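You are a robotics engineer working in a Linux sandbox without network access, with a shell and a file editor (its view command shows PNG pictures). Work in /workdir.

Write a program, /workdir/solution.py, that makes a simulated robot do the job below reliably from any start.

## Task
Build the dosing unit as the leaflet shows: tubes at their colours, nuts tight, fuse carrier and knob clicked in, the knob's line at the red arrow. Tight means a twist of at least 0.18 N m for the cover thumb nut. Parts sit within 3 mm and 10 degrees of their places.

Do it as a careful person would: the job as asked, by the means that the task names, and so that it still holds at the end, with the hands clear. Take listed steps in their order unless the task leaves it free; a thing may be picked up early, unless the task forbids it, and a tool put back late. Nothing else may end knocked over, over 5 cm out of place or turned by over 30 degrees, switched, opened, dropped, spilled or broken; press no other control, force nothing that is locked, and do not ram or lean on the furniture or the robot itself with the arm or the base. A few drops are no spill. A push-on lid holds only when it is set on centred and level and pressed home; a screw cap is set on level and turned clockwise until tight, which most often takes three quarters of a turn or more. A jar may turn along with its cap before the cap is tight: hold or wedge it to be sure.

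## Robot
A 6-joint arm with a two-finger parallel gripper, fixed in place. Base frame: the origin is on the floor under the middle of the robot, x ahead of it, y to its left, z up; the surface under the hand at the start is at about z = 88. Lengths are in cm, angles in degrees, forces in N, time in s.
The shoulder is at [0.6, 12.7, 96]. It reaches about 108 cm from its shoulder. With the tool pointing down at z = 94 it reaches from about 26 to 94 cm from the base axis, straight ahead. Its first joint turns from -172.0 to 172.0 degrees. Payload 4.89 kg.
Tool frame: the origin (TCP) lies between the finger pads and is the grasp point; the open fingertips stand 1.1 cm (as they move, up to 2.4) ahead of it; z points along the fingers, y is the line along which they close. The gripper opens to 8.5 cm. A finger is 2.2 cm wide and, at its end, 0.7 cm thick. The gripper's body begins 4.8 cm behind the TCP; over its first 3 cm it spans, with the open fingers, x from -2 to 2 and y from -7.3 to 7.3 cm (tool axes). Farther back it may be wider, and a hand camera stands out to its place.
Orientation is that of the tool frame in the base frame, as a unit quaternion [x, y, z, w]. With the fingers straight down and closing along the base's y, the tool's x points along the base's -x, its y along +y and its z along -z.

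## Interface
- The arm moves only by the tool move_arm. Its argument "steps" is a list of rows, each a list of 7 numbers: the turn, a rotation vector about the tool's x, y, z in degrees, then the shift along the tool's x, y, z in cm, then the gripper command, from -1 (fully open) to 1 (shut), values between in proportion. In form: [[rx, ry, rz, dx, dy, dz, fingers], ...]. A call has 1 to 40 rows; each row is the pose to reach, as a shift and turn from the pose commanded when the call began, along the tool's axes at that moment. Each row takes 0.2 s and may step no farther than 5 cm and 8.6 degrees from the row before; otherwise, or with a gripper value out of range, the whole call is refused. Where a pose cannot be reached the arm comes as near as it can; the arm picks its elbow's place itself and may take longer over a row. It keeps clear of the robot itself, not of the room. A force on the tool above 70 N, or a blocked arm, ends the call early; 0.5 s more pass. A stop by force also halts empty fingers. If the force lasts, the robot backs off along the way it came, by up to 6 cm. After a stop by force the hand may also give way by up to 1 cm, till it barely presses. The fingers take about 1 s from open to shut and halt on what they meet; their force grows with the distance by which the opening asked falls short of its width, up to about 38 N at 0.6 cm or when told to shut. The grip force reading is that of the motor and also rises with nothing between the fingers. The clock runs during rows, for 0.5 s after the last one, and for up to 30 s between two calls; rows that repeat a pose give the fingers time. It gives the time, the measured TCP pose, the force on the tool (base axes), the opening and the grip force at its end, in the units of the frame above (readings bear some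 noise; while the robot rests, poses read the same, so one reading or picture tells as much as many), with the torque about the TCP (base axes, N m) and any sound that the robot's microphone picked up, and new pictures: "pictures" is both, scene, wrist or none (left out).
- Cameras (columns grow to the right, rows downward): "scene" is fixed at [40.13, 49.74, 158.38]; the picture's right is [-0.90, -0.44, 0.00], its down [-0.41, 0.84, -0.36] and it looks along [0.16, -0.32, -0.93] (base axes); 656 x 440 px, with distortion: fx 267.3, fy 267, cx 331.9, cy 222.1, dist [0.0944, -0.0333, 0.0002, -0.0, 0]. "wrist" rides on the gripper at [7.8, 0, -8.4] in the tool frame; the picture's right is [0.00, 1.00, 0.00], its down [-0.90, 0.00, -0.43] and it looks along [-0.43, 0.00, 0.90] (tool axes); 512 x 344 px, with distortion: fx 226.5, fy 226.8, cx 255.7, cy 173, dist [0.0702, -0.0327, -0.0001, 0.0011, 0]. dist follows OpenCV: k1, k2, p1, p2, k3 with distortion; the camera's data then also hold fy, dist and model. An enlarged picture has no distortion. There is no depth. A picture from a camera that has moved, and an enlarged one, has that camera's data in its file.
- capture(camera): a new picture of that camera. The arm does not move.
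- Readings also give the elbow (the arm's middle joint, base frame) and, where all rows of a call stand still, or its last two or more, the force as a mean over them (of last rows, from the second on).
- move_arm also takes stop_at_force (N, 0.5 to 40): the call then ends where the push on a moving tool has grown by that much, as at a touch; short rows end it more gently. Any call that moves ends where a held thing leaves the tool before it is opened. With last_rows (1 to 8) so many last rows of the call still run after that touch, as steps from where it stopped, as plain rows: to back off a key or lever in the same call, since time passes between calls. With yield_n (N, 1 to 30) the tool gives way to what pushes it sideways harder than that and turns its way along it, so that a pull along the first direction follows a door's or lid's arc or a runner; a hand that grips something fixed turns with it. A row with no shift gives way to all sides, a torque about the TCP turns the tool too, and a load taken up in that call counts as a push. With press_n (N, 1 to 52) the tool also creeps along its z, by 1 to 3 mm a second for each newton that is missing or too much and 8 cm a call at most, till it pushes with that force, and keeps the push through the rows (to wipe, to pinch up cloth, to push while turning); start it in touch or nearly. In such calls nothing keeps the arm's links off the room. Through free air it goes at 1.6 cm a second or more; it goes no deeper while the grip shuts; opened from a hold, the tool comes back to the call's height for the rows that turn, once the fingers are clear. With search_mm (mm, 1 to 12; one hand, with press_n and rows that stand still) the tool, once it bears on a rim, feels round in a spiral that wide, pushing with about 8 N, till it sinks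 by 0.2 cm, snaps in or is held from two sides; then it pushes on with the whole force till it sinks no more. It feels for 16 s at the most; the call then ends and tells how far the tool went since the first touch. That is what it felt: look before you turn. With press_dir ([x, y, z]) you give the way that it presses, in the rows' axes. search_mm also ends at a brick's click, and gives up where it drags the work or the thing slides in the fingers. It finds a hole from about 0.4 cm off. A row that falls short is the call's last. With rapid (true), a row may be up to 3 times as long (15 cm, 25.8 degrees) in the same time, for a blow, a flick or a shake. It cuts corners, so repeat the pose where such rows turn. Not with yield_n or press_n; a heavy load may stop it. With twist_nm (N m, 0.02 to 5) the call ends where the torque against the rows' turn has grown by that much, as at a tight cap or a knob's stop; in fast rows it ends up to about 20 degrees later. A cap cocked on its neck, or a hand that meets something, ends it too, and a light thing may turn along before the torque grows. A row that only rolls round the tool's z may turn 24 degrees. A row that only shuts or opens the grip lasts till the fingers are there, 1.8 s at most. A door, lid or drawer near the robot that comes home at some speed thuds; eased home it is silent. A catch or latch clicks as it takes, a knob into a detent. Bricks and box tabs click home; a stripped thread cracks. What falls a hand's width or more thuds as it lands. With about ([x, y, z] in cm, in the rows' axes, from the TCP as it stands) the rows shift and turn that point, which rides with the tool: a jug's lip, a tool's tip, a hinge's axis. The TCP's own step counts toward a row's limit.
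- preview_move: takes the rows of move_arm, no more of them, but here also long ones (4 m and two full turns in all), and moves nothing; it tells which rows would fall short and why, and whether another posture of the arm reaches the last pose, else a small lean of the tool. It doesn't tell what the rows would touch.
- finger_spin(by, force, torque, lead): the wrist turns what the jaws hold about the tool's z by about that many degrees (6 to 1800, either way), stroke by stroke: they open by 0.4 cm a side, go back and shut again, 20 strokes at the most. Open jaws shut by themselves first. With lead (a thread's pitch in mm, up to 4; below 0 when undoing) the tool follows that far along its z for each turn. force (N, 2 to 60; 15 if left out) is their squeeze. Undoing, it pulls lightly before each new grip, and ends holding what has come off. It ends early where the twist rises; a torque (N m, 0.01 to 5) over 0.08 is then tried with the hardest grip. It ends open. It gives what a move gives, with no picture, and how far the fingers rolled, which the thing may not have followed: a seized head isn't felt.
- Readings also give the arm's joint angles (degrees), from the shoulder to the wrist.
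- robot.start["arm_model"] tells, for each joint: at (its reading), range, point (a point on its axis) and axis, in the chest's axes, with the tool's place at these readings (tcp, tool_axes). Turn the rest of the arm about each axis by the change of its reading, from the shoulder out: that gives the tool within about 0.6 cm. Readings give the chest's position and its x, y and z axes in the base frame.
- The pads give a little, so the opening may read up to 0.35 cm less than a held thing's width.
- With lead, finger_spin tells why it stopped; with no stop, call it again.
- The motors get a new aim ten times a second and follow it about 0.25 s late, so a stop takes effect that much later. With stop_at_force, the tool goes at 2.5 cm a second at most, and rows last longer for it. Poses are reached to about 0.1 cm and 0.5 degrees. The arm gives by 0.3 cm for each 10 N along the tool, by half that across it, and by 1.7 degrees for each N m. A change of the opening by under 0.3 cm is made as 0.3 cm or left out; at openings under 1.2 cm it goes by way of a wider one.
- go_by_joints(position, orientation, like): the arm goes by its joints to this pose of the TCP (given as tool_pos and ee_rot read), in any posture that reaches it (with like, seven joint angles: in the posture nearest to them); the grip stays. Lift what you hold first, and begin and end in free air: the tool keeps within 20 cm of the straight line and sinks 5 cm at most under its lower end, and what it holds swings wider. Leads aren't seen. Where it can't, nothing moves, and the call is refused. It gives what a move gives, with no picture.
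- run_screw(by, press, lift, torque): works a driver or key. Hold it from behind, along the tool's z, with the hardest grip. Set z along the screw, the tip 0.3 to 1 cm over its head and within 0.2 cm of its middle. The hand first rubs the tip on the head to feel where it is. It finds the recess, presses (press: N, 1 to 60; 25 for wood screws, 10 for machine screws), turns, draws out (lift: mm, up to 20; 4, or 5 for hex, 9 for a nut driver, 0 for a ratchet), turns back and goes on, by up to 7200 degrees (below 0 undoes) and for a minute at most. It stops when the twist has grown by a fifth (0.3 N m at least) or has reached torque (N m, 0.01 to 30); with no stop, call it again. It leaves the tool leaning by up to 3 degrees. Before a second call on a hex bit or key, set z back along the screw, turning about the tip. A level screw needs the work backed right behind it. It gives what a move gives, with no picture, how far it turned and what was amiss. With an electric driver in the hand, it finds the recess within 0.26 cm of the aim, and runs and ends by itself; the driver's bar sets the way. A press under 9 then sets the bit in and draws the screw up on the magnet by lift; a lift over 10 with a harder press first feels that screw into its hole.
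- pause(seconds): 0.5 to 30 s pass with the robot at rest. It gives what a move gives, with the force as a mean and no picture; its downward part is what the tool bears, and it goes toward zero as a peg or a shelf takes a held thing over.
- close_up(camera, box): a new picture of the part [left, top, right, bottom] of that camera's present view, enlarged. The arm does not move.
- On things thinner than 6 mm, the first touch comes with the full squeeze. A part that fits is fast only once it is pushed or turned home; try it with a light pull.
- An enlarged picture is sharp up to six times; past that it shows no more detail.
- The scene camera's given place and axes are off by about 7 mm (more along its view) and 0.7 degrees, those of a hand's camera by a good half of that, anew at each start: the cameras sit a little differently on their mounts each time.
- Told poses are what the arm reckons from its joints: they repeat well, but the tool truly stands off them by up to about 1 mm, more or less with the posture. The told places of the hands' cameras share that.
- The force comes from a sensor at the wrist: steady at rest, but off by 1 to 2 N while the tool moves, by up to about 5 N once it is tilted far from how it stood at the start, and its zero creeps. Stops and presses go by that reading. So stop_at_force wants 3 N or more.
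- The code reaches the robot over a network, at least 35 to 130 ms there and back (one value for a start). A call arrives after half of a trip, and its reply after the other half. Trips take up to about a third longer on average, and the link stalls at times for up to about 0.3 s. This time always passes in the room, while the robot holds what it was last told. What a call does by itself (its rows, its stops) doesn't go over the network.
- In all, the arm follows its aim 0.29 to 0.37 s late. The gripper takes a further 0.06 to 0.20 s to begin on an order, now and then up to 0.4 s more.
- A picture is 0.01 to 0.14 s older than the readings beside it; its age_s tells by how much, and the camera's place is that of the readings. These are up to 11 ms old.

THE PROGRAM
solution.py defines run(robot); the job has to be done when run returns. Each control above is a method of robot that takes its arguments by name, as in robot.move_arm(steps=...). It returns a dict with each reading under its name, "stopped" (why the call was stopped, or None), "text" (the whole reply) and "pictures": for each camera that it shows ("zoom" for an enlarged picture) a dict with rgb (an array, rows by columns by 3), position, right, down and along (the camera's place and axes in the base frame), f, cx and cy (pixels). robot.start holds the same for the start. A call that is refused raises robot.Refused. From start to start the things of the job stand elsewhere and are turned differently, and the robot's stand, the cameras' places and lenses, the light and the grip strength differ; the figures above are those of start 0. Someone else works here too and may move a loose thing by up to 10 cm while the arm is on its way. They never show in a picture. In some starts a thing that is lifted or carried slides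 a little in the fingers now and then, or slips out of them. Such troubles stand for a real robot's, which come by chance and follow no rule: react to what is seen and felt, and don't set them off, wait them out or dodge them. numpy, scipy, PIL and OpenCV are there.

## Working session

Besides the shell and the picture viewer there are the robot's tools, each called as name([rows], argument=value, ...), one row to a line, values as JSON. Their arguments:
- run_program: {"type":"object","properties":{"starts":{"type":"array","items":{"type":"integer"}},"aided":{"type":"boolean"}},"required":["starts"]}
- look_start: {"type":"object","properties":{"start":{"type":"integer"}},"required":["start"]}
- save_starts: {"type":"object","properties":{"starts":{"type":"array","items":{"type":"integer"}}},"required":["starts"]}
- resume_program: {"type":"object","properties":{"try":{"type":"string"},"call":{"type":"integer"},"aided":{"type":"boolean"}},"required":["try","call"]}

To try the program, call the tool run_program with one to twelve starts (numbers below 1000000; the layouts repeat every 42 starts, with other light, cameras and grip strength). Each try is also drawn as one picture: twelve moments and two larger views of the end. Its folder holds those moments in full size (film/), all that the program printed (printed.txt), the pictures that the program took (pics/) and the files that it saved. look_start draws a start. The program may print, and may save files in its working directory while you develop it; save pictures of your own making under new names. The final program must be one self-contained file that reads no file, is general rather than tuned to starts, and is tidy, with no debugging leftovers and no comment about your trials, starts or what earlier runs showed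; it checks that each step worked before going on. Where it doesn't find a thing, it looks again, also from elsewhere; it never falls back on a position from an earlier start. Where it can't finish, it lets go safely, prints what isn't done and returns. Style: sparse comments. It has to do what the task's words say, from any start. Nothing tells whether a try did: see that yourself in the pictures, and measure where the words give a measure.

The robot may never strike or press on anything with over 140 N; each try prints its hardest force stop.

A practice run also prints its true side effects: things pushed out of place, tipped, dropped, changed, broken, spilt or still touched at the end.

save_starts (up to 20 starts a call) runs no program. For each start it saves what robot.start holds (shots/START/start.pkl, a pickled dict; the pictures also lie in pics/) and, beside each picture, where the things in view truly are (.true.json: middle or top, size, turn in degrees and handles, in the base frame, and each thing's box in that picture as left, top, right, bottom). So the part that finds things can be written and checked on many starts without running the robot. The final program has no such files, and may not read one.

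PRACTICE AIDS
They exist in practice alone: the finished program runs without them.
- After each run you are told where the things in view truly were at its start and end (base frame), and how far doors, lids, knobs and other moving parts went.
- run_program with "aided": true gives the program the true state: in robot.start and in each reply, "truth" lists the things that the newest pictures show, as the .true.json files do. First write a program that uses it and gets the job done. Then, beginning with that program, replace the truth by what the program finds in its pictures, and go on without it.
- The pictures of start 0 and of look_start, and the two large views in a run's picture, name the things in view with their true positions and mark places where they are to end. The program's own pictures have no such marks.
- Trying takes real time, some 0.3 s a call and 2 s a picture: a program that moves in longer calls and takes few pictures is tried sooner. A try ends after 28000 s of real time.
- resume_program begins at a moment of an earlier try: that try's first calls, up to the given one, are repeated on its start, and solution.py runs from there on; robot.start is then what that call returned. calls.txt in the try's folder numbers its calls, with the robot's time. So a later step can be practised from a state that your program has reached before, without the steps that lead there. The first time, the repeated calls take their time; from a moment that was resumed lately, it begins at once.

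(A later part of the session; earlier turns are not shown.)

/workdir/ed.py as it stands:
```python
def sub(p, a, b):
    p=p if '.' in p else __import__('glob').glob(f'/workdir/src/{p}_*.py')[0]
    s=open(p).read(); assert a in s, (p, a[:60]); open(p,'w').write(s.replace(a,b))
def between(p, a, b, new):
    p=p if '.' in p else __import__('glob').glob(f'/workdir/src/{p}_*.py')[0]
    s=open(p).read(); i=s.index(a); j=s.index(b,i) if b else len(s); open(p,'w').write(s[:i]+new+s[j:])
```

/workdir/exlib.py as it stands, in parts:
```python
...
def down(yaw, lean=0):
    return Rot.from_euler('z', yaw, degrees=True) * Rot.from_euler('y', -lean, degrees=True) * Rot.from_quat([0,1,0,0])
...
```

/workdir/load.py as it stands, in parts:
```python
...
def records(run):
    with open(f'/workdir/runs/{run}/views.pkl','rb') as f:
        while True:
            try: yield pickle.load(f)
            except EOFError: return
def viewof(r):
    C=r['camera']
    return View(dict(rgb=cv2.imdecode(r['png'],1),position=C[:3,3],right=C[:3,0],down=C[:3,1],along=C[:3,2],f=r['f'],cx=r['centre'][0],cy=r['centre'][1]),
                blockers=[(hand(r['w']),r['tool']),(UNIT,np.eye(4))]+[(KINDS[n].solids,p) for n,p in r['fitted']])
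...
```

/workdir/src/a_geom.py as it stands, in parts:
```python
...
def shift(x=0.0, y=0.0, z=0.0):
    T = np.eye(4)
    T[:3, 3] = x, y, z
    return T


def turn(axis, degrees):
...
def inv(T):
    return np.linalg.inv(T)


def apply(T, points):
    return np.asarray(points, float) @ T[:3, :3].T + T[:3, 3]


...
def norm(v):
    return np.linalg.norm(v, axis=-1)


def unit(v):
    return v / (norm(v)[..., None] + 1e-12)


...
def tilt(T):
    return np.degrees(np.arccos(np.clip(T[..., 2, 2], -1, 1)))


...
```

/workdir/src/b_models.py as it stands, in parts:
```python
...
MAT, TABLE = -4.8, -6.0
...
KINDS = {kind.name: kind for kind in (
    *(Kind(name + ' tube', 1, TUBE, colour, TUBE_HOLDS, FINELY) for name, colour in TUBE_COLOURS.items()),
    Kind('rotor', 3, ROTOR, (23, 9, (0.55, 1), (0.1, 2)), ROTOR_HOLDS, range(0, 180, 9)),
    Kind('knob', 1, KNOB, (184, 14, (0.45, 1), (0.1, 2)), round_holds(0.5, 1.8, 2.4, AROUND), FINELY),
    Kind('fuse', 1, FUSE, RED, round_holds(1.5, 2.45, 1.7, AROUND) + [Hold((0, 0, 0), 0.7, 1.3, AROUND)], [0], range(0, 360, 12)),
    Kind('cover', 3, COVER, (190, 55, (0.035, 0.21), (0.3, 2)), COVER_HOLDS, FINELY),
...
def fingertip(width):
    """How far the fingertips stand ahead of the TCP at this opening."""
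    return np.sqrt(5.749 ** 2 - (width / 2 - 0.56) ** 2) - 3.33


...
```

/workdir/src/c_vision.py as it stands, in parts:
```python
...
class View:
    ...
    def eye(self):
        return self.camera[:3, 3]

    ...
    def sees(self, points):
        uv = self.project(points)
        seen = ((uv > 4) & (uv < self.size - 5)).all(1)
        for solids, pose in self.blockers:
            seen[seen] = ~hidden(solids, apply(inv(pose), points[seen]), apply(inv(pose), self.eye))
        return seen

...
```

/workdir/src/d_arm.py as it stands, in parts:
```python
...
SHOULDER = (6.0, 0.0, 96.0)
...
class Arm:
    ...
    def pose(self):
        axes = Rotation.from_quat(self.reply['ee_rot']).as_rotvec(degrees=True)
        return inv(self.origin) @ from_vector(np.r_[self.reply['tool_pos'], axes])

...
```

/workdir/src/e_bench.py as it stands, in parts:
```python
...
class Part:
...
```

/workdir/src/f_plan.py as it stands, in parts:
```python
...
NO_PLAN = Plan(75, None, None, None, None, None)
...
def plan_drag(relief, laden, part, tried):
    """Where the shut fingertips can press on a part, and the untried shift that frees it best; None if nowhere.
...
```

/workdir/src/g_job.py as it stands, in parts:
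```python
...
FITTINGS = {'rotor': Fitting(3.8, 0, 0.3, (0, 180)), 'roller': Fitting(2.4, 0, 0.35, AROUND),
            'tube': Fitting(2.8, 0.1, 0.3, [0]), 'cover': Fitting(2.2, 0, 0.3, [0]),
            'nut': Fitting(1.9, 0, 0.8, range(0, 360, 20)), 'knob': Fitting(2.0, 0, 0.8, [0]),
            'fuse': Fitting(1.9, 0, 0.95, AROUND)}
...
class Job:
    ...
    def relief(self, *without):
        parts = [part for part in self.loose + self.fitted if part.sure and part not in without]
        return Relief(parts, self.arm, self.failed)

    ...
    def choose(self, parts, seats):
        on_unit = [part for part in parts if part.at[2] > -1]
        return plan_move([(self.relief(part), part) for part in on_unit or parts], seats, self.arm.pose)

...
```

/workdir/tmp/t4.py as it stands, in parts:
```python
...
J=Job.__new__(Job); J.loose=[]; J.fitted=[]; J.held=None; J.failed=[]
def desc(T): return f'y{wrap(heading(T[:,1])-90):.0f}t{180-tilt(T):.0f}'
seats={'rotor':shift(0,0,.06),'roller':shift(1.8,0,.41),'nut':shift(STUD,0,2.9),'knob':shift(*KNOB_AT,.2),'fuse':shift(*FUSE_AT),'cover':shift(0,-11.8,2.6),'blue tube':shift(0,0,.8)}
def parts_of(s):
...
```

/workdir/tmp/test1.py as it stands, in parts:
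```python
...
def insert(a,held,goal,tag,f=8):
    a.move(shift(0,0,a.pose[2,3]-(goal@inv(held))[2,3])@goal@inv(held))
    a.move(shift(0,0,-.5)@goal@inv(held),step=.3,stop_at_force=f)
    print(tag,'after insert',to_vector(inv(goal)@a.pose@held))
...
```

```bash
cd /workdir && cat tmp/t2.py; echo ------; cat tmp/t4.py; echo ------; cat tmp/t8.py; echo -----; cat tmp/t9.py; echo -----; cat tmp/t11.py; echo ----; cat ev.py seg.sh
```

```text
exec(open('/workdir/load.py').read())
import types
J=Job.__new__(Job); J.loose=[]; J.fitted=[]; J.held=None; J.failed=[]; J.arm=types.SimpleNamespace(shoulder=np.array([-68,5,2.]),pose=down((0,0,12),0),origin=np.eye(4))
def desc(T): return f'y{wrap(heading(T[:,1])-90):.0f}t{180-tilt(T):.0f}'
seats={'rotor':shift(0,0,.06),'roller':shift(1.8,0,.41),'nut':shift(STUD,0,2.9),'knob':shift(*KNOB_AT,.2),'fuse':shift(*FUSE_AT),'cover':shift(0,0,2.6),'blue tube':shift(0,0,.8)}
for name,seat in seats.items():
    k=KINDS[name]; fi=FITTINGS[name.split()[-1]]
    for nm,R in (('up',np.eye(4)),('side',turn('x',90)@turn('z',0 if name=='rotor' else 37)),('flip',turn('x',180))):
        if k.flat and nm=='side': continue
        P=shift(11,3,0)@turn('z',int(sys.argv[1]))@turn('y',(11 if name=='cover' else 6 if k.flat else 0)*(nm=='flip'))@R@shift(*-k.middle); P[2,3]+=MAT+.03-apply(P,k.dense)[:,2].min()
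        if k.flat: P=shift(-33)@shift(z=-1.2)@P
        part=Part(k,P); out=[]
        for it in range(5):
            t=time.time(); p=J.choose([part],[seat@turn('z',a) for a in fi.turns])
            if p is NO_PLAN: out.append(f'NONE {time.time()-t:.0f}s'); break
            out.append(f'w{p.width} c{p.cost:.0f} {desc(part.pose@p.grip)}>{desc(p.goal@p.grip)} T{tilt(p.goal):.0f} {time.time()-t:.0f}s')
            if within(p.goal,seat,1,360): break
            part=Part(k,p.goal if not(k.flat and 20<tilt(p.goal)<90) else shift(*p.goal[:2,3],ground(p.goal[:3,3]))); part.astray=True
        print(name,nm,' | '.join(out))
------
exec(open('/workdir/load.py').read())
import types,json
from lay2 import frame
J=Job.__new__(Job); J.loose=[]; J.fitted=[]; J.held=None; J.failed=[]
def desc(T): return f'y{wrap(heading(T[:,1])-90):.0f}t{180-tilt(T):.0f}'
seats={'rotor':shift(0,0,.06),'roller':shift(1.8,0,.41),'nut':shift(STUD,0,2.9),'knob':shift(*KNOB_AT,.2),'fuse':shift(*FUSE_AT),'cover':shift(0,-11.8,2.6),'blue tube':shift(0,0,.8)}
def parts_of(s):
    U=true_unit(s); out=[]
    for t in frame(s)[2]:
        n={'rotor':'rotor','roller':'roller','cartridge':'blue tube','cover':'cover','nut':'nut'}[t['name'].split()[-1]]; k=KINDS[n]
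        c=apply(inv(U),t['centre']); yaw=t['yaw']-heading(U[:,0])+90
        mid=(k.dense.min(0)+k.dense.max(0))/2
        P=shift(*c[:2],ground(c))@turn('z',yaw)@shift(-mid[0],0,0)
        if k.flat and abs(c[2]-mid[2]-P[2,3])>.09:
            T=tippings(k,P)
            if T: P=min(T,key=lambda T:abs(apply(T,mid)[2]-c[2]))
        out.append(Part(k,P))
    return U,out
if __name__=='__main__':
  for s in range(42):
    U,J.loose=parts_of(s); J.arm=types.SimpleNamespace(shoulder=apply(inv(U),SHOULDER),pose=down((0,0,12),0),origin=U)
    for part in J.loose:
        k=part.kind; seat=seats[k.name]; t=time.time()
        p=J.choose([part],[seat@turn('z',a) for a in FITTINGS[k.name.split()[-1]].turns])
        if p is NO_PLAN: print(s,k.name,part.at.round(1),f'yaw{heading(part.pose[:,0]):.0f} t{tilt(part.pose):.0f} NONE')
        elif p.cost>4.5 or not within(p.goal,seat,1,360): print(s,k.name,part.at.round(1),f'yaw{heading(part.pose[:,0]):.0f} t{tilt(part.pose):.0f} w{p.width} c{p.cost:.1f} {desc(part.pose@p.grip)}',within(p.goal,seat,1,360),f'{time.time()-t:.0f}s')
------
exec(open('/workdir/load.py').read())
n=0;bad=0;tt=0
for run in sys.argv[1:]:
  for r in records(run):
    if not r['tag'].startswith('ex_'): continue
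    k=KINDS[r['kind']]; old=float(r['tag'].split()[-1])
    if not k.flat and r['n']%3: continue
    v=viewof(r); F=Finder(r['white']); t=time.time()
    p=F.examine(k,v,r['lead'],False); tt+=time.time()-t; n+=1
    d=norm(p.at-apply(r['pose'],k.middle))
    if (abs(p.support-old)>.06 or d>.15) and max(old,p.support)>.5: bad+=1; print(run,r['n'],k.name,old,round(p.support,2),round(d,2),p.at.round(1),f't{tilt(p.pose):.0f} was t{tilt(r["pose"]):.0f}')
print(n,bad,tt)
-----
exec(open('/workdir/tmp/t4.py').read().split("if __name__")[0])
U,_=parts_of(8); J.arm=types.SimpleNamespace(shoulder=apply(inv(U),SHOULDER),pose=down((0,0,12),0),origin=U)
def show(tag,part,seat):
    t=time.time(); p=J.choose([part],[seat@turn('z',a) for a in FITTINGS[part.kind.name.split()[-1]].turns]); t1=time.time()
    J.loose=[part]; d=plan_drag(J.relief(part),J.relief(),part,[]); J.loose=[]
    print(tag,part.at,'NONE' if p is NO_PLAN else f'w{p.width} c{p.cost:.1f} {desc(part.pose@p.grip)} T{tilt(p.goal):.0f}',f'{t1-t:.0f}s', d and (desc(d[0]),d[1].round(1)),f'{time.time()-t1:.0f}s')
for r in records('020_start8'):
    if r['tag'].startswith('ex_cover') and r['n'] in (85,1151): show(r['n'],Part(KINDS['cover'],r['pose']),seats['cover'])
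J.fitted=[Part(KINDS['rotor'],shift(0,y,.06)) for y in PUMPS]; k=KINDS['roller']
for tag,P in (('up',shift(.05,1.9,0)),('up2',shift(-3.4,1.5,0)),('up3',shift(-1.5,1.7,0)),('ly',shift(-.1,13.55,0)@turn('z',90)@k.lying),('lx',shift(-.1,13.65,0)@k.lying),('lx2',shift(-3.4,11,0)@turn('z',80)@k.lying),('betw',shift(-1,5.5,0)@turn('z',20)@k.lying),('behind',shift(6.7,3,MAT)@turn('z',90)@k.lying),('behind up',shift(6.7,3,MAT)),('front',shift(-12.9,3,TABLE)@turn('z',90)@k.lying)):
    show(tag,Part(k,P),seats['roller'])
-----
exec(open('/workdir/load.py').read())
D=pickle.load(open('tmp/cases.pkl','rb')); ims=[]
def pv(T): return f'{T[:3,3].round(1)} y{heading(T[:,0]):.0f} t{tilt(T):.0f}'
def ctx(r):
    k=KINDS[r['kind']]
    parts=[Part(KINDS[n],p) for n,p in r['fitted']]+[Part(KINDS[n],p) for n,p in r['loose'] if n!=k.name and n not in('roller',)]
    return k,viewof(r),Finder(r['white']),Relief(parts,ARM,[])
if __name__=='__main__':
  for (run,n),r in D.items():
    if r['kind']!=sys.argv[1] or (sys.argv[2:] and str(n) not in sys.argv[2:]): continue
    k,v,F,rel=ctx(r); t=time.time()
    a=F.examine(k,v,r['lead'],True); t1=time.time(); b=F.examine_anyhow(k,v,r['lead'],rel,[])
    print(run[4:],n,f'{a.support:.2f}',pv(a.pose),'|',f'{b.support:.2f}',pv(b.pose),f'{t1-t:.0f}+{time.time()-t1:.0f}s')
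    p=b if b.support>a.support+(.02 if k.flat else .08) else a
    ims.append(overlay(v,[p.model],tag=f'{n} {p.support:.2f} t{tilt(p.pose):.0f}'))
  mont(ims,cols=3,w=500,out=f'tmp/{sys.argv[1]}.png')
----
import sys,glob,re,ast
for f in sorted(glob.glob(f'runs/{sys.argv[1]}_*/log.txt')):
    l=open(f).read().strip().split('\n')[-1]
    m=re.search(r'\[.*\]',l); ev=ast.literal_eval(m.group(0)) if m else []; out=[]
    for e in ev:
        n,t=e.split(':',1)
        if out and out[-1][1]==t: out[-1][2]+=1
        else: out.append([n,t,1])
    print(f.split('/')[1],l[:m.start()] if m else l[:100],l[m.end():] if m else '','\n   ',' | '.join(f'{n}:{t}'+(f' x{c}' if c>1 else '') for n,t,c in out))
#!/bin/bash
# seg.sh run from to : log lines between calls
awk -v a=$2 -v b=$3 '/^  #/{n=substr($1,2)+0} n>=a && n<=b' runs/$1/log.txt | sed -e 's/the force on the tool changed by as much as was asked/F/' -e 's/ ([0-9]*s)//' -e 's/  */ /g' | cut -c1-${4:-170}
```

```bash
cd /workdir && python3 ev.py 023 | cut -c1-600; grep -l "plan NONE" runs/023*/log.txt; grep -c "plan NONE" runs/023*/log.txt; cat mont.py; cat dev.py
```

```text
023_start168 END DONE 20   real 2621 cpu 120 
    133:roller: TESTDROP | 244:blue tube slid 0.9/-1 | 259:pink tube: TESTDROP | 343:cover: TESTDROP
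023_start173 END DONE 20   real 3504 cpu 284 
    85:rotor: TESTDROP | 208:roller slid 0.3/3 | 305:cover: TESTDROP | 354:cover: there was no room to take it | 367:cover: TESTDROP | 396:nut: TESTDROP | 633:fuse: TESTDROP
023_start176 END AssertionError() 19   real 6255 cpu 512 
    235:pink tube: TESTDROP | 328:cover: TESTDROP | 380:cover: the fingers did not close on it | 617:knob: it sits askew | 649:knob: it did not go on x9 | 964:knob: it is not on its seat | 995:knob: it did not go on | 1002:STUCK the knob did not go on | 1044:fuse: it did not go on x8
023_start178 END DONE 20   real 3245 cpu 557 
    243:yellow tube: TESTDROP | 431:nut: TESTDROP | 436:nut: there was no room to take it x8 | 547:nut: it is no longer there x3 | 694:STUCK the nut did not go on
023_start181 END DONE 20   real 3202 cpu 188 
    125:roller: TESTDROP | 284:cover: TESTDROP | 400:nut: TESTDROP x2 | 613:fuse: TESTDROP
023_start184 END DONE 20   real 3674 cpu 410 
    69:rotor: TESTDROP | 285:cover: TESTDROP x2 | 379:cover: there was no room to take it | 452:nut: TESTDROP | 591:nut: it is no longer there | 633:nut: TESTDROP
023_start188 END AssertionError() 8   real 3538 cpu 967 
    170:roller: it left the fingers | 250:roller: it did not go on | 282:roller slid 1.2/46 | 284:roller: the arm was stopped on its way | 287:roller slid 0.6/2 | 301:roller: it left the fingers | 324:roller: it is no longer there x2 | 549:roller: there was no room to take it | 637:roller: it is no longer there | 807:roller: there was no room to take it | 892:roller: it is no longer there | 1111:roller: there was no room to take it x2
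023_start199 END DONE 20   real 3221 cpu 248 
    137:roller: TESTDROP | 181:roller: it left the fingers | 188:roller: there was no room to take it | 346:pink tube: TESTDROP | 664:fuse: TESTDROP
023_start204 END DONE 20   real 3157 cpu 214 
    135:roller: it left the fingers | 193:roller: the fingers did not close on it | 304:cover: TESTDROP | 334:cover slid 2.8/36 | 336:cover: the arm was stopped on its way | 340:cover slid 0.3/-1 | 386:cover: TESTDROP
023_start209 END DONE 20   real 4906 cpu 819 
    137:roller: it is no longer there | 293:cover: TESTDROP x2 | 454:nut: TESTDROP x2 | 622:knob: TESTDROP | 638:knob: there was no room to take it x2 | 750:knob: it is no longer there | 837:knob: there was no room to take it | 844:knob: it is no longer there | 865:knob: there was no room to take it x3 | 900:knob: it is no longer there x3 | 1019:STUCK the knob did not go on
runs/023_start173/log.txt
runs/023_start178/log.txt
runs/023_start184/log.txt
runs/023_start188/log.txt
runs/023_start199/log.txt
runs/023_start209/log.txt
runs/023_start168/log.txt:0
runs/023_start173/log.txt:1
runs/023_start176/log.txt:0
runs/023_start178/log.txt:8
runs/023_start181/log.txt:0
runs/023_start184/log.txt:1
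runs/023_start188/log.txt:4
runs/023_start199/log.txt:1
runs/023_start204/log.txt:0
runs/023_start209/log.txt:6
import sys,cv2,numpy as np
def mont(files,out='/workdir/tmp/a.png',cols=2,w=768,flip=False):
    ims=[]
    for f in files:
        im=cv2.imread(f) if isinstance(f,str) else f
        h=int(w*0.672)
        s=min(w/im.shape[1],h/im.shape[0])
        im=cv2.resize(im,None,fx=s,fy=s,interpolation=cv2.INTER_CUBIC if s>1 else cv2.INTER_AREA)
        if flip: im=im[::-1,::-1]
        c=np.zeros((h,w,3),np.uint8); c[:im.shape[0],:im.shape[1]]=im[:h,:w]
        if isinstance(f,str): cv2.putText(c,f.split('/')[-1][:-4],(5,16),0,0.5,(0,0,255),1)
        ims.append(c)
    while len(ims)%cols: ims.append(ims[0]*0)
    cv2.imwrite(out,np.vstack([np.hstack(ims[i:i+cols]) for i in range(0,len(ims),cols)]))
if __name__=='__main__':
    mont([f for f in sys.argv[3:] if __import__('os').path.exists(f)],cols=int(sys.argv[1]),w=int(sys.argv[2]))
# ---- dev helpers (not part of the final program)
import pickle, time
np.set_printoptions(suppress=True, linewidth=170, precision=2)
def overlay(view, items, z=2, tag=''):
    im = cv2.resize(view.rgb[:, :, ::-1], None, fx=z, fy=z, interpolation=cv2.INTER_CUBIC)
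    for solids, pose in items:
        e = view.outline(solids, pose); e = e[view.sees(apply(pose, e[:, :3]))]
        if not len(e): continue
        tol = 0.6 + 0.02 * view.scale(pose[:3, 3])
        uv, n = view.normals(e, pose); d, s = view.offsets(uv, n, 2 * tol)
        for p, h in zip(uv, (s > 0) & (abs(d) < tol)):
            cv2.circle(im, tuple((((p + .5) * z - .5) * 16).round().astype(int)), 20, (0, 255, 0) if h else (0, 0, 255), -1, cv2.LINE_AA, 4)
    cv2.putText(im, tag, (4, im.shape[0] - 12), 0, 1.3, (255, 0, 255), 3)
    return im
```

```bash
cd /workdir && ls runs/023_start178 | sed -n '1,400p' | grep -E "o04[3-9]|o05[0-5]" | tr '\n' ' '; echo; ls runs/023_start209 | grep -E "o06[2-9]|o07[0-9]|o08" | tr '\n' ' '; echo; ./seg.sh 023_start178 430 450 150 | head -50
```

```text
o0435_gl.jpg o0436_any.jpg o0436_ex_nut.jpg o0440_gl.jpg o0441_any.jpg o0441_ex_nut.jpg o0445_gl.jpg o0446_any.jpg o0446_ex_nut.jpg o0450_gl.jpg o0451_any.jpg o0451_ex_nut.jpg o0455_gl.jpg o0456_any.jpg o0456_ex_nut.jpg o0460_gl.jpg o0461_any.jpg o0461_ex_nut.jpg o0465_gl.jpg o0466_any.jpg o0466_ex_nut.jpg o0470_gl.jpg o0471_any.jpg o0471_ex_nut.jpg o0475_gl.jpg o0476_any.jpg o0476_ex_nut.jpg o0477_ex_nut.jpg o0478_any.jpg o0478_ex_nut.jpg o0479_ex_nut.jpg o0480_ex_nut.jpg o0482_gl.jpg o0483_any.jpg o0483_ex_nut.jpg o0484_any.jpg o0484_ex_nut.jpg o0485_ex_nut.jpg o0486_any.jpg o0486_ex_nut.jpg o0487_any.jpg o0487_ex_nut.jpg o0488_ex_nut.jpg o0489_ex_nut.jpg o0490_ex_nut.jpg o0492_gl.jpg o0493_any.jpg o0493_ex_nut.jpg o0494_ex_nut.jpg o0496_gl.jpg o0497_any.jpg o0497_ex_nut.jpg o0498_ex_nut.jpg o0499_ex_nut.jpg o0500_ex_nut.jpg o0501_ex_nut.jpg o0503_gl.jpg o0504_ex_nut.jpg o0506_gl.jpg o0507_ex_nut.jpg o0508_ex_nut.jpg o0509_ex_nut.jpg o0510_ex_nut.jpg o0511_any.jpg o0511_ex_nut.jpg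 o0512_ex_nut.jpg o0513_ex_nut.jpg o0514_ex_nut.jpg o0515_ex_nut.jpg o0516_ex_nut.jpg o0517_ex_nut.jpg o0518_ex_nut.jpg o0519_ex_nut.jpg o0520_ex_nut.jpg o0522_gl.jpg o0523_ex_nut.jpg o0524_ex_nut.jpg o0525_ex_nut.jpg o0526_ex_nut.jpg o0527_ex_nut.jpg o0528_ex_nut.jpg o0529_ex_nut.jpg o0531_gl.jpg o0532_ex_nut.jpg o0533_ex_nut.jpg o0534_ex_nut.jpg o0535_ex_nut.jpg o0536_ex_nut.jpg o0537_any.jpg o0537_ex_nut.jpg o0538_ex_nut.jpg o0539_ex_nut.jpg o0540_ex_nut.jpg o0541_ex_nut.jpg o0543_gl.jpg o0544_ex_nut.jpg o0545_any.jpg o0545_ex_nut.jpg o0547_ex_nut.jpg o0551_gl.jpg o0552_any.jpg o0552_ex_nut.jpg o0553_ex_nut.jpg o0554_ex_nut.jpg o0555_ex_nut.jpg o0556_ex_nut.jpg o0557_ex_nut.jpg o0558_ex_nut.jpg 
o0626_gl.jpg o0627_any.jpg o0627_ex_knob.jpg o0629_gl.jpg o0630_ex_knob.jpg o0632_gl.jpg o0633_any.jpg o0633_ex_knob.jpg o0642_gl.jpg o0643_any.jpg o0643_ex_knob.jpg o0651_gl.jpg o0652_any.jpg o0652_ex_knob.jpg o0654_gl.jpg o0655_ex_knob.jpg o0657_gl.jpg o0658_ex_knob.jpg o0660_gl.jpg o0661_any.jpg o0661_ex_knob.jpg o0663_gl.jpg o0664_any.jpg o0664_ex_knob.jpg o0666_gl.jpg o0667_ex_knob.jpg o0669_gl.jpg o0671_gl.jpg o0673_gl.jpg o0674_ex_knob.jpg o0676_gl.jpg o0677_ex_knob.jpg o0678_ex_knob.jpg o0680_gl.jpg o0682_gl.jpg o0683_ex_knob.jpg o0685_gl.jpg o0686_any.jpg o0686_ex_knob.jpg o0688_gl.jpg o0689_any.jpg o0689_ex_knob.jpg o0691_gl.jpg o0692_ex_knob.jpg o0693_ex_knob.jpg o0695_gl.jpg o0697_gl.jpg o0698_any.jpg o0698_ex_knob.jpg o0700_gl.jpg o0701_any.jpg o0701_ex_knob.jpg o0703_gl.jpg o0705_gl.jpg o0707_gl.jpg o0709_gl.jpg o0711_gl.jpg o0713_gl.jpg o0715_gl.jpg o0716_any.jpg o0716_ex_knob.jpg o0718_gl.jpg o0719_ex_knob.jpg o0721_gl.jpg o0722_ex_knob.jpg o0724_gl.jpg o0725_ex_knob.jpg o0727_gl.jpg o0728_ex_knob.jpg o0730_gl.jpg o0731_any.jpg o0731_ex_knob.jpg o0733_gl.jpg o0734_ex_knob.jpg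 o0736_gl.jpg o0738_gl.jpg o0739_any.jpg o0739_ex_knob.jpg o0741_gl.jpg o0743_gl.jpg o0744_ex_knob.jpg o0746_gl.jpg o0747_ex_knob.jpg o0750_any.jpg o0750_ex_knob.jpg o0754_gl.jpg o0755_ex_knob.jpg o0757_gl.jpg o0758_any.jpg o0758_ex_knob.jpg o0760_gl.jpg o0761_any.jpg o0761_ex_knob.jpg o0763_gl.jpg o0764_any.jpg o0764_ex_knob.jpg o0766_gl.jpg o0767_ex_knob.jpg o0769_gl.jpg o0770_ex_knob.jpg o0772_gl.jpg o0774_gl.jpg o0776_gl.jpg o0777_ex_knob.jpg o0779_gl.jpg o0780_ex_knob.jpg o0781_ex_knob.jpg o0783_gl.jpg o0785_gl.jpg o0786_ex_knob.jpg o0788_gl.jpg o0789_any.jpg o0789_ex_knob.jpg o0791_gl.jpg o0792_any.jpg o0792_ex_knob.jpg o0794_gl.jpg o0795_ex_knob.jpg o0796_ex_knob.jpg o0798_gl.jpg o0800_gl.jpg o0801_any.jpg o0801_ex_knob.jpg o0803_gl.jpg o0804_ex_knob.jpg o0806_gl.jpg o0808_gl.jpg o0810_gl.jpg o0812_gl.jpg o0814_gl.jpg o0816_gl.jpg o0818_gl.jpg o0819_any.jpg o0819_ex_knob.jpg o0821_gl.jpg o0822_ex_knob.jpg o0824_gl.jpg o0825_ex_knob.jpg o0827_gl.jpg o0828_ex_knob.jpg o0830_gl.jpg o0831_any.jpg o0831_ex_knob.jpg o0833_any.jpg o0833_ex_knob.jpg o0841_gl.jpg o0842_any.jpg o0842_ex_knob.jpg o0844_any.jpg o0844_ex_knob.jpg o0848_gl.jpg o0849_any.jpg o0849_ex_knob.jpg o0851_gl.jpg o0852_ex_knob.jpg o0853_ex_knob.jpg o0855_gl.jpg o0856_any.jpg o0856_ex_knob.jpg o0858_any.jpg o0858_ex_knob.jpg o0860_any.jpg o0860_ex_knob.jpg o0869_gl.jpg o0870_any.jpg o0870_ex_knob.jpg o0872_any.jpg o0872_ex_knob.jpg o0874_any.jpg o0874_ex_knob.jpg o0876_any.jpg o0876_ex_knob.jpg o0884_gl.jpg o0885_any.jpg o0885_ex_knob.jpg o0887_any.jpg o0887_ex_knob.jpg o0889_any.jpg o0889_ex_knob.jpg o0897_gl.jpg o0898_any.jpg o0898_ex_knob.jpg 
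 #430 t771 steps=3 [ 15.57 -22.78 1.86] y-3 l0 j-10 F[-0.1, 0.7, -0.3] M-0.03 w2.52 g30.7 
 #431 t774 steps=11 [ 4.53 -11.81 8.85] y-0 l0 j-6 F[-0.3, 0.4, -0.1] M-0.01 w4.01 g0.2 heard: thud | TEST left the tool
MISHAP 431 it left the fingers
 #432 t776 steps=3 [ 4.52 -11.82 8.85] y-0 l0 j-6 F[0.1, 0.0, -0.2] M0.0 w4.61 g0.0 
 #433 t777 steps=3 [ 4.5 -11.81 12.02] y-0 l0 j-6 F[-0.9, 1.0, -0.1] M-0.02 w4.61 g0.1 
 #434 t778 steps=2 [ 4.5 -11.81 12.03] y-0 l0 j-6 F[-0.7, 1.2, -0.2] M-0.02 w8.52 g0.1 
glance 435 ['nut']
examine 436 nut [19. -3.8 -3.9] [20.14 -4.09 -6. ] yaw-1.6 tilt0.0 0.28
anyhow 436 nut [20.55 -3.57 -4.87] yaw-123.9 tilt41.0 0.91
plan NONE [array([20.08, -3.21, -4.2 ])]
MISHAP 436 there was no room to take it
 #437 t808 steps=3 [ 4.5 -11.81 12.02] y-0 l0 j-6 F[-0.6, 0.9, -0.5] M-0.02 w8.52 g0.0 
 #438 t809 steps=1 [ 4.5 -11.81 12.02] y-0 l0 j-6 F[-0.8, 1.0, -0.2] M-0.02 w8.52 g0.0 
 #439 t811 steps=7 [14.96 -3.17 12.01] y-0 l0 j1 F[-0.7, 1.0, 0.0] M-0.03 w8.52 g0.1 
glance 440 ['nut']
examine 441 nut [20.2 -3.3 -5.1] [19.56 -3.07 -4.8 ] yaw6.0 tilt0.0 0.31
anyhow 441 nut [20.43 -3.6 -4.75] yaw-90.5 tilt40.6 0.92
plan NONE [array([19.98, -3.23, -4.07])]
MISHAP 441 there was no room to take it
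 #442 t840 steps=3 [14.96 -3.18 12.01] y-0 l0 j1 F[-0.7, 0.5, -0.2] M-0.04 w8.52 g0.0 
 #443 t841 steps=1 [14.96 -3.18 12.01] y-0 l0 j1 F[-0.6, 0.9, 0.3] M-0.03 w8.52 g0.1 
 #444 t842 steps=2 [14.98 -3.28 12. ] y-0 l0 j1 F[0.0, 0.8, 0.2] M-0.03 w8.52 g0.0 
glance 445 ['nut']
examine 446 nut [20.2 -3.2 -5.1] [19.6 -3.06 -4.8 ] yaw-1.2 tilt0.0 0.42
anyhow 446 nut [20.47 -3.61 -4.8 ] yaw-108.2 tilt40.4 0.92
plan NONE [array([20.02, -3.25, -4.12])]
MISHAP 446 there was no room to take it
 #447 t871 steps=3 [14.99 -3.27 12. ] y-0 l0 j1 F[-0.1, 1.0, 0.2] M-0.03 w8.52 g0.1 
 #448 t872 steps=1 [14.99 -3.27 12. ] y-0 l0 j1 F[-0.3, 1.1, -0.3] M-0.02 w8.52 g0.1 
 #449 t873 steps=2 [15.05 -3.25 12. ] y-0 l0 j1 F[-0.3, 1.1, 0.5] M-0.01 w8.52 g0.0 
glance 450 ['nut']
examine 451 nut [20.1 -3.3 -5.1] [19.58 -3.06 -4.8 ] yaw2.9 tilt0.0 0.30
anyhow 451 nut [20.45 -3.59 -4.81] yaw-124.0 tilt40.4 0.93
plan NONE [array([20. , -3.22, -4.12])]
MISHAP 451 there was no room to take it
```

View /workdir/start0/pics/000_scene.png

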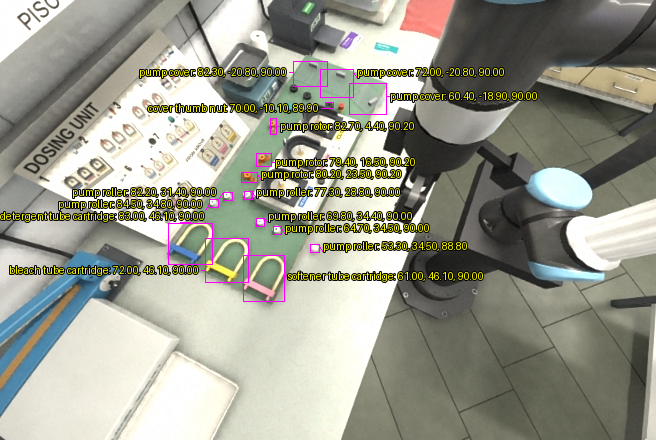

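```bash
cd /workdir && python3 mont.py 2 700 runs/023_start178/o0440_gl.jpg runs/023_start178/o0441_any.jpg runs/023_start209/o0632_gl.jpg runs/023_start209/o0633_any.jpg runs/023_start209/o0643_any.jpg runs/023_start209/o0831_any.jpg; ./seg.sh 023_start209 622 652 150 | head -60
```

```text
 #622 t1332 steps=9 [-2.88 -7.82 8.93] y-1 l10 j-17 F[-0.5, 0.7, -0.7] M-0.03 w3.89 g0.2 TEST left the tool
MISHAP 622 it left the fingers
 #623 t1334 steps=3 [-2.85 -7.82 8.94] y-1 l10 j-17 F[-0.3, 0.9, -0.8] M-0.03 w4.49 g0.2 
 #624 t1335 steps=3 [-2.78 -7.74 12.05] y-1 l10 j-17 F[-0.6, 0.6, -0.9] M-0.04 w4.49 g0.1 
 #625 t1337 steps=5 [-2.85 -7.82 12.05] y-0 l0 j-17 F[-0.1, 0.2, -0.3] M-0.01 w8.47 g0.2 
glance 626 ['knob']
examine 627 knob [20.4 1.8 -4.4] 0.00
anyhow 627 knob [20.65 1.2 -4.86] yaw99.2 tilt57.6 0.44
 #628 t1342 steps=2 [ 0.03 -9.98 11.99] y-0 l0 j-18 F[-0.8, 0.0, -0.3] M-0.01 w8.47 g0.1 
glance 629 ['knob']
examine 630 knob [20.4 1.8 -4.5] [18.87 1.09 -4.8 ] yaw-100.7 tilt0.0 0.37
anyhow 630 knob [19.54 1.67 -3.12] yaw142.7 tilt13.5 0.22
 #631 t1348 steps=8 [ 0.01 10.06 12.01] y-0 l0 j-2 F[0.3, -0.5, -0.3] M-0.01 w8.47 g0.0 
glance 632 ['knob']
examine 633 knob [20.5 1.5 -4.5] [19.42 1.9 -4.8 ] yaw-82.5 tilt0.0 0.21
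anyhow 633 knob [20.21 1.17 -4.58] yaw138.5 tilt57.0 0.91
plan NONE [array([19.77, 2.03, -3.96])]
 #634 t1382 steps=10 [19.1 1.59 4.95] y30 l15 j-39 F[-0.8, 0.3, -0.7] M-0.04 w0.0 g26.5 
 #635 t1383 steps=2 stop_a=10 [19.12 1.55 3.96] y30 l15 j-39 F[-0.5, 0.9, -0.1] M-0.02 w0.0 g27.3 
 #636 t1389 steps=24 stop_a=3 [19.17 1.54 -0.44] y30 l15 j-39 F[-1.0, 0.7, 0.0] M-0.04 w0.0 g27.7 stopped in row 24: F
 #637 t1390 steps=5 press_=5 press_=[0.258819045102521, -0.0, 0.9659258262890682] [19.18 1.52 -0.64] y30 l15 j-39 F[1.3, 1.2, 4.0] M-0.05 w0.0 g27.8 
 #638 t1394 steps=13 stop_a=15 press_=5 press_=[0.258819045102521, -0.0, 0.9659258262890682] [16.82 0.96 -2.19] y30 l15 j-39 F[0.1, 3.6, 3.5] M-0.04 w
MISHAP 638 there was no room to take it
 #639 t1396 steps=3 [16.81 0.95 -2.16] y30 l15 j-39 F[0.2, 0.8, 0.3] M-0.01 w0.6 g0.1 
 #640 t1398 steps=3 [16.76 0.93 1.7 ] y30 l15 j-39 F[-0.3, 1.1, -0.9] M-0.03 w0.6 g0.1 
 #641 t1400 steps=10 [13.97 2.02 11.84] y-0 l0 j-7 F[0.1, 0.3, -0.6] M-0.02 w8.52 g0.0 
glance 642 ['knob']
examine 643 knob [20.3 1.8 -4.9] [19.14 1.81 -4.8 ] yaw-89.8 tilt0.0 0.34
anyhow 643 knob [20.47 1.16 -4.95] yaw-67.4 tilt60.1 0.82
plan NONE [array([20.08, 2.08, -4.38])]
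 #644 t1433 steps=6 [19.07 1.98 3.34] y-0 l15 j-7 F[-1.0, 0.7, -0.5] M-0.04 w0.0 g30.6 
 #645 t1438 steps=23 stop_a=3 [19.14 1.94 -0.83] y-0 l15 j-7 F[-0.5, 1.2, -0.5] M-0.05 w0.0 g30.3 stopped in row 23: F
 #646 t1440 steps=5 press_=5 press_=[0.258819045102521, -0.0, 0.9659258262890682] [19.17 1.95 -0.93] y-0 l15 j-7 F[-1.5, 1.2, 5.1] M-0.05 w0.0 g30.2 
 #647 t1443 steps=13 stop_a=15 press_=5 press_=[0.258819045102521, -0.0, 0.9659258262890682] [17.42 3.62 -2.21] y-0 l15 j-6 F[2.0, 1.4, 2.0] M-0.05 w0
MISHAP 647 there was no room to take it
 #648 t1445 steps=3 [17.4 3.61 -2.19] y-0 l15 j-6 F[0.6, 0.4, 2.1] M-0.04 w0.55 g0.1 
 #649 t1446 steps=3 [17.35 3.67 1.7 ] y-0 l15 j-6 F[-0.6, 1.6, -1.3] M-0.07 w0.6 g0.1 
 #650 t1448 steps=6 [14.02 2.13 11.92] y0 l0 j-7 F[0.0, 0.3, -0.5] M-0.01 w8.52 g0.1 
glance 651 ['knob']
examine 652 knob [20.3 2.4 -4.8] [20.1 2.73 -6. ] yaw-78.7 tilt0.0 0.28
anyhow 652 knob [19.38 2.67 -4.83] yaw-176.1 tilt48.4 0.41
```

View /workdir/tmp/a.png

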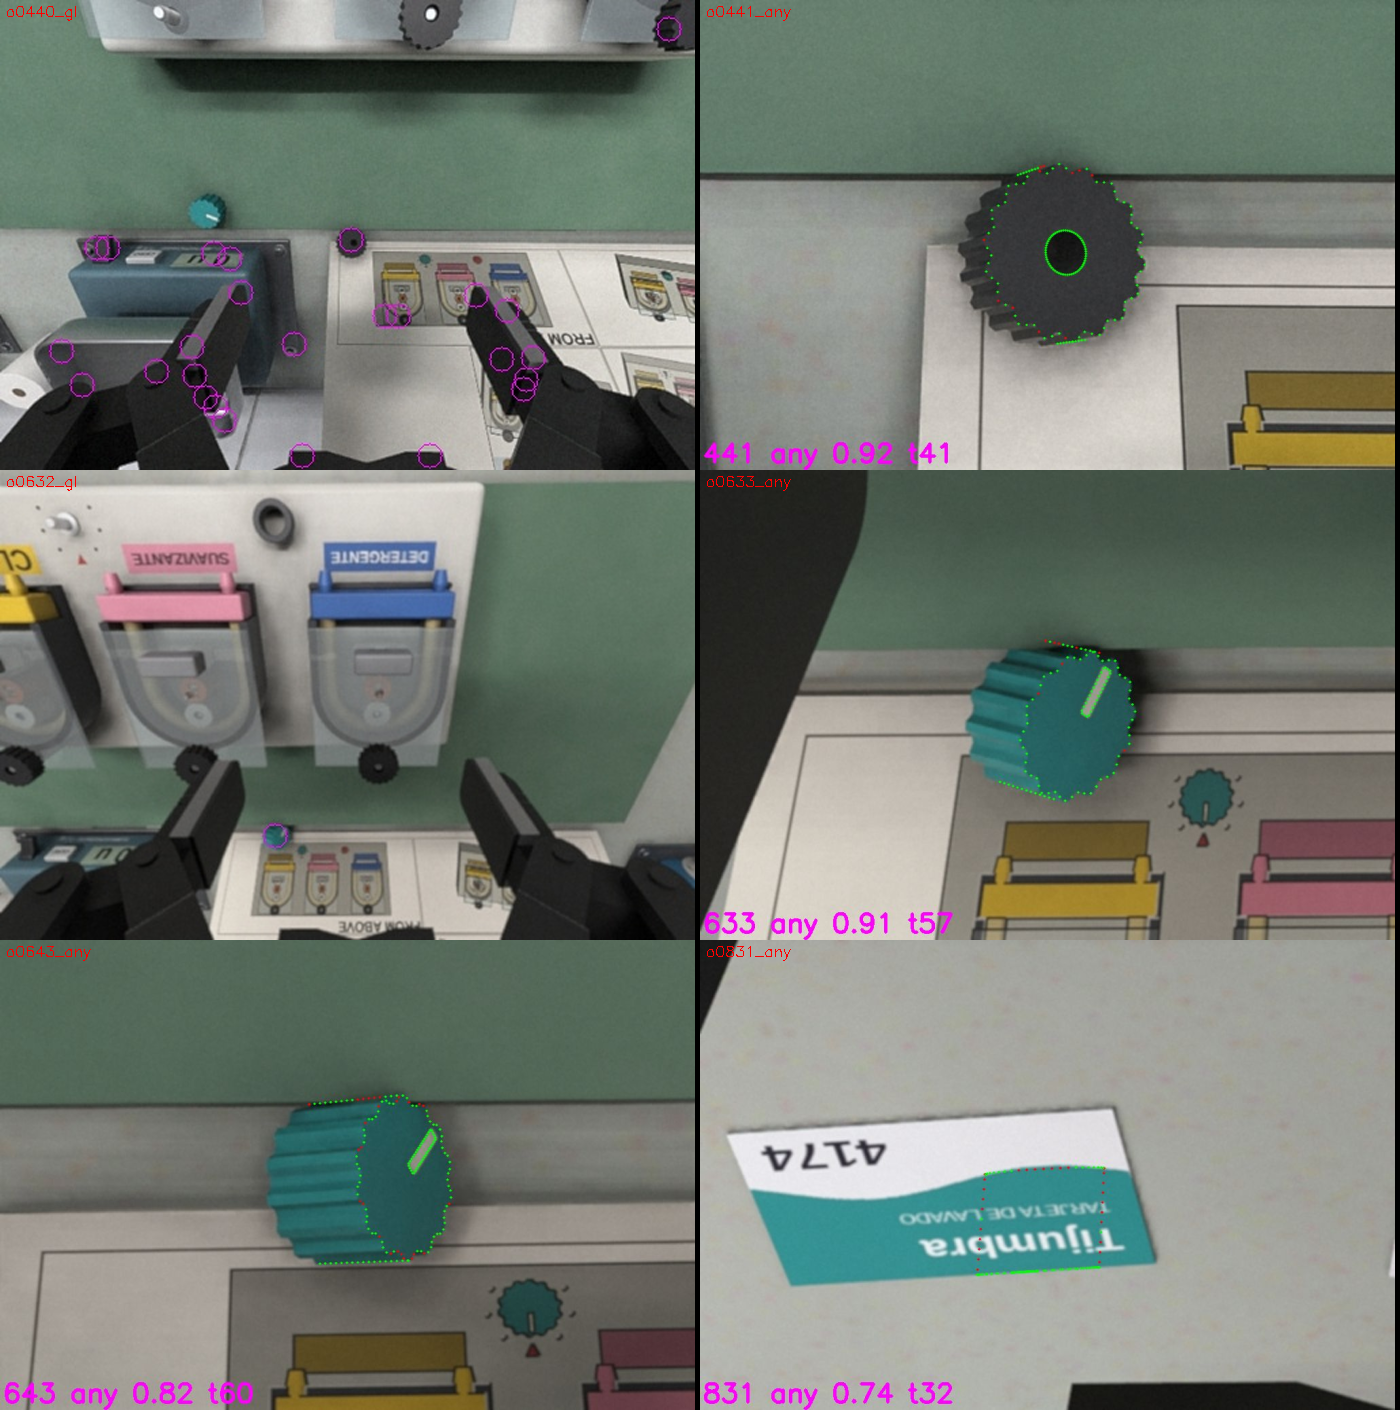

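```bash
cd /workdir && cat > tmp/t14.py <<'E'
exec(open('/workdir/load.py').read())
sift=cv2.SIFT_create(3000)
for run in sys.argv[1:]:
    vs=[viewof(r) for r in records(run) if r['tag']=='gl']
    vs=[v for v in vs if v.sees(np.array([[26,15,-1.]]))[0] or v.sees(np.array([[26,5,-1.]]))[0]or v.sees(np.array([[26,25,-1.]]))[0]][:10]
    fs=[sift.detectAndCompute(cv2.resize(cv2.cvtColor(v.rgb,cv2.COLOR_RGB2GRAY),None,fx=2,fy=2,interpolation=cv2.INTER_CUBIC),None) for v in vs]
    P=[]
    for i in range(len(vs)):
        for j in range(i):
            if norm(vs[i].eye-vs[j].eye)<5: continue
            for m,n in cv2.BFMatcher().knnMatch(fs[i][1],fs[j][1],2):
                if m.distance>.7*n.distance: continue
                rays=[]
                for v,k in ((vs[i],fs[i][0][m.queryIdx]),(vs[j],fs[j][0][m.trainIdx])):
                    uv=(np.array(k.pt)+.5)/2-.5
                    rays.append((v.eye,unit(v.camera[:3,:3]@np.r_[(uv-v.centre)/v.f,1])))
                (a,u),(b,w)=rays
                t=np.linalg.lstsq(np.c_[u,-w],b-a,rcond=None)[0]
                p,q=a+t[0]*u,b+t[1]*w
                if norm(p-q)<.15 and t.min()>0: P.append((p+q)/2)
    P=np.array(P).reshape(-1,3); L=P[(P[:,0]>20.5)&(P[:,1]>-3)&(P[:,1]<38)&(P[:,0]<50)]
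    if len(L)<10: print(run,len(vs),len(L)); continue
    A=np.c_[L[:,0]-20.5,L[:,1],np.ones(len(L))]; w=np.ones(len(L))
    for _ in range(30):
        c=np.linalg.lstsq(A*w[:,None],L[:,2]*w,rcond=None)[0]; r=L[:,2]-A@c; w=1/np.sqrt(abs(r)+.05)
    print(run,len(vs),len(L),'slope,dy,z0',c,np.median(abs(r)),'x',np.percentile(L[:,0],[2,98]),'y',np.percentile(L[:,1],[2,98]))
E
export OMP_NUM_THREADS=1 OPENBLAS_NUM_THREADS=1; ls runs/*/views.pkl | tr '\n' ' '; python3 tmp/t14.py $(ls runs/*/views.pkl | cut -d/ -f2 | tail -14)
```

```text
runs/013_start18/views.pkl runs/014_start1/views.pkl runs/014_start18/views.pkl runs/014_start39/views.pkl runs/014_start7/views.pkl runs/016_start4/views.pkl runs/017_start6/views.pkl runs/017_start8/views.pkl runs/020_start26/views.pkl runs/021_start21/views.pkl runs/021_start8/views.pkl runs/022_start128/views.pkl runs/022_start134/views.pkl runs/022_start138/views.pkl runs/022_start139/views.pkl runs/022_start143/views.pkl runs/022_start147/views.pkl runs/022_start148/views.pkl runs/022_start151/views.pkl runs/022_start152/views.pkl runs/022_start153/views.pkl runs/022_start162/views.pkl runs/022_start167/views.pkl runs/023_start168/views.pkl runs/023_start173/views.pkl runs/023_start181/views.pkl runs/023_start199/views.pkl runs/023_start204/views.pkl 022_start139 1 0
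022_start143 0 0
022_start147 1 0
022_start148 1 0
022_start151 1 0
022_start152 0 0
022_start153 0 0
022_start162 1 0
022_start167 0 0
023_start168 1 0
023_start173 4 197 slope,dy,z0 [ 1.68 -0.   -7.33] 0.1711950469046104 x [22.24 25.96] y [ 2.18 15.45]
023_start181 4 145 slope,dy,z0 [ 1.64 -0.   -5.79] 0.20512416095339692 x [21.09 25.52] y [ 0.62 32.13]
023_start199 8 427 slope,dy,z0 [ 1.71 -0.01 -7.67] 0.15531483051774053 x [22.63 29.05] y [-0.41 29.31]
023_start204 7 243 slope,dy,z0 [ 1.68  0.03 -7.67] 0.11720157972334544 x [22.58 27.48] y [ 0.62 30.57]
```

```bash
cd /workdir && cp -r src tmp/src_bak_ctx && cat > tmp/e1.py <<'E'
import sys; sys.path.insert(0,'.')
from ed import *
between('b','LEAFLET = ','STORES = ','LEAFLET = [((x, x + 0.5), (-5, 39), TABLE + 1.73 * (x - 19.9)) for x in np.arange(20.2, 38, 0.5)]\n')
E
python3 tmp/e1.py; cat > tmp/t15.py <<'E'
exec(open('/workdir/tmp/t4.py').read().split("if __name__")[0])
def setup(s):
    U,_=parts_of(s); J.arm=types.SimpleNamespace(shoulder=apply(inv(U),SHOULDER),pose=down((0,0,12),0),origin=U); print('shoulder',J.arm.shoulder)
def show(tag,part,seat):
    part.astray=True; t=time.time(); p=J.choose([part],[seat@turn('z',a) for a in FITTINGS[part.kind.name.split()[-1]].turns]); t1=time.time()
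    d=None
    if p is NO_PLAN: J.loose=[part]; d=plan_drag(J.relief(part),J.relief(),part,[]); J.loose=[]
    print(tag,part.kind.name,part.at,'NONE' if p is NO_PLAN else f'w{p.width} c{p.cost:.1f} {desc(part.pose@p.grip)} T{tilt(p.goal):.0f} tip{apply(p.grip,(0,0,fingertip(p.width)))}',f'{t1-t:.0f}s', d and (desc(d[0]),d[1].round(1)),f'{time.time()-t1:.0f}s')
def posed(kind,origin,mid):
    k=KINDS[kind]; z=unit(np.array(mid)-origin); x=unit(np.cross(z,(0,0,1.))); T=np.eye(4); T[:3,:3]=np.c_[x,np.cross(z,x),z]; T[:3,3]=origin; return Part(k,T)
if __name__=='__main__':
  for s in (178%42,209%42):
    setup(s)
    show('a',posed('nut',(20.55,-3.57,-4.87),(20.08,-3.21,-4.2)),seats['nut'])
    show('b',posed('nut',(20.43,-3.6,-4.75),(19.98,-3.23,-4.07)),seats['nut'])
    show('c',posed('knob',(20.21,1.17,-4.58),(19.77,2.03,-3.96)),seats['knob'])
    show('d',posed('knob',(20.47,1.16,-4.95),(20.08,2.08,-4.38)),seats['knob'])
    for n,x in (('nut',20.1),('knob',20.1),('roller',19.95),('fuse',19.9),('roller',20.6)):
        for y in (10,-18):
            show('lying',Part(KINDS[n],shift(x,y,TABLE+.2*(n in('nut','knob')))@turn('z',90)@KINDS[n].lying),seats[n])
E
export OMP_NUM_THREADS=1 OPENBLAS_NUM_THREADS=1; python3 tmp/t15.py
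```

```text
Still running in the background as job /tmp/bash_jobs.1000/a6f31ce404c8 (pid 2443).
```

```bash
cd /workdir; J=/tmp/bash_jobs.1000/a6f31ce404c8; cat $J/stdout $J/stderr; cat $J/rc; ps aux | grep t15 | head; grep -n "LEAFLET" src/b_models.py
```

```text
shoulder [-64.22 -17.7    2.  ]
a nut [20.08 -3.21 -4.2 ] NONE 17s None 13s
b nut [19.98 -3.23 -4.07] w2.5 c64.7 y-16t32 T0 tip[-0.16  0.27  0.85] 16s None 0s
c knob [19.77  2.03 -3.96] NONE 17s ('y0t0', array([-2.4, -0.6,  0. ])) 13s
d knob [20.08  2.08 -4.38] NONE 15s ('y0t0', array([-2.4, -0.6,  0. ])) 12s
lying nut [20.1  10.   -4.48] NONE 13s ('y0t15', array([-0.6, -2.4,  0. ])) 11s
lying nut [ 20.1  -18.    -4.48] NONE 13s ('y0t15', array([-0.6,  2.4,  0. ])) 10s
lying knob [20.1  10.   -4.55] NONE 13s ('y0t15', array([-2.4, -0.6,  0. ])) 11s
lying knob [ 20.1  -18.    -4.55] NONE 13s ('y0t15', array([-0.6,  2.4,  0. ])) 10s
lying roller [19.95 10.   -5.1 ] NONE 14s ('y0t15', array([-0.6, -2.4,  0. ])) 11s
lying roller [ 19.95 -18.    -5.1 ] NONE 13s ('y0t15', array([-0.6,  2.4,  0. ])) 12s
lying fuse [19.9  10.   -5.16] NONE 23s ('y0t15', array([-0.6, -2.4,  0. ])) 18s
lying fuse [ 19.9  -18.    -5.16] NONE 21s ('y0t15', array([-0.6,  2.4,  0. ])) 18s
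lying roller [20.6 10.  -5.1] NONE 15s None 12s
lying roller [ 20.6 -18.   -5.1] NONE 14s None 12s
shoulder [-69.17  -1.3    2.  ]
a nut [20.08 -3.21 -4.2 ] NONE 16s None 12s
b nut [19.98 -3.23 -4.07] w2.5 c64.7 y-16t32 T0 tip[-0.16  0.27  0.85] 15s None 0s
c knob [19.77  2.03 -3.96] NONE 16s ('y-150t15', array([-2.4, -0.6,  0. ])) 13s
d knob [20.08  2.08 -4.38] NONE 16s ('y-150t15', array([-2.4, -0.6,  0. ])) 13s
lying nut [20.1  10.   -4.48] NONE 15s ('y0t15', array([-0.6, -2.4,  0. ])) 12s
lying nut [ 20.1  -18.    -4.48] w1.4 c63.3 y-180t30 T90 tip[-0.12  0.22  0.7 ] 14s None 0s
lying knob [20.1  10.   -4.55] NONE 15s ('y0t15', array([-2.4, -0.6,  0. ])) 12s
lying knob [ 20.1  -18.    -4.55] w1.8 c62.8 y-180t30 T90 tip[-0.12  0.22  0.9 ] 14s None 0s
lying roller [19.95 10.   -5.1 ] NONE 14s ('y0t15', array([-0.6, -2.4,  0. ])) 11s
lying roller [ 19.95 -18.    -5.1 ] w1.67 c66.0 y-180t30 T90 tip[-0.3   0.12  0.83] 13s None 0s
lying fuse [19.9  10.   -5.16] NONE 19s ('y0t15', array([-0.6, -2.4,  0. ])) 15s
lying fuse [ 19.9  -18.    -5.16] NONE 18s ('y0t15', array([-0.6,  2.4,  0. ])) 14s
lying roller [20.6 10.  -5.1] NONE 11s None 10s
lying roller [ 20.6 -18.   -5.1] NONE 13s None 9s
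0
agent     2664  0.0  0.0   4320  2664 ?        S    17:30   0:00 grep t15
40:LEAFLET = [((x, x + 0.5), (-5, 39), TABLE + 1.73 * (x - 19.9)) for x in np.arange(20.2, 38, 0.5)]
43:EQUIPMENT = [Box(x, y, (TABLE, top)) for x, y, top in SCALE + PRINTER + LEAFLET + STORES]
```

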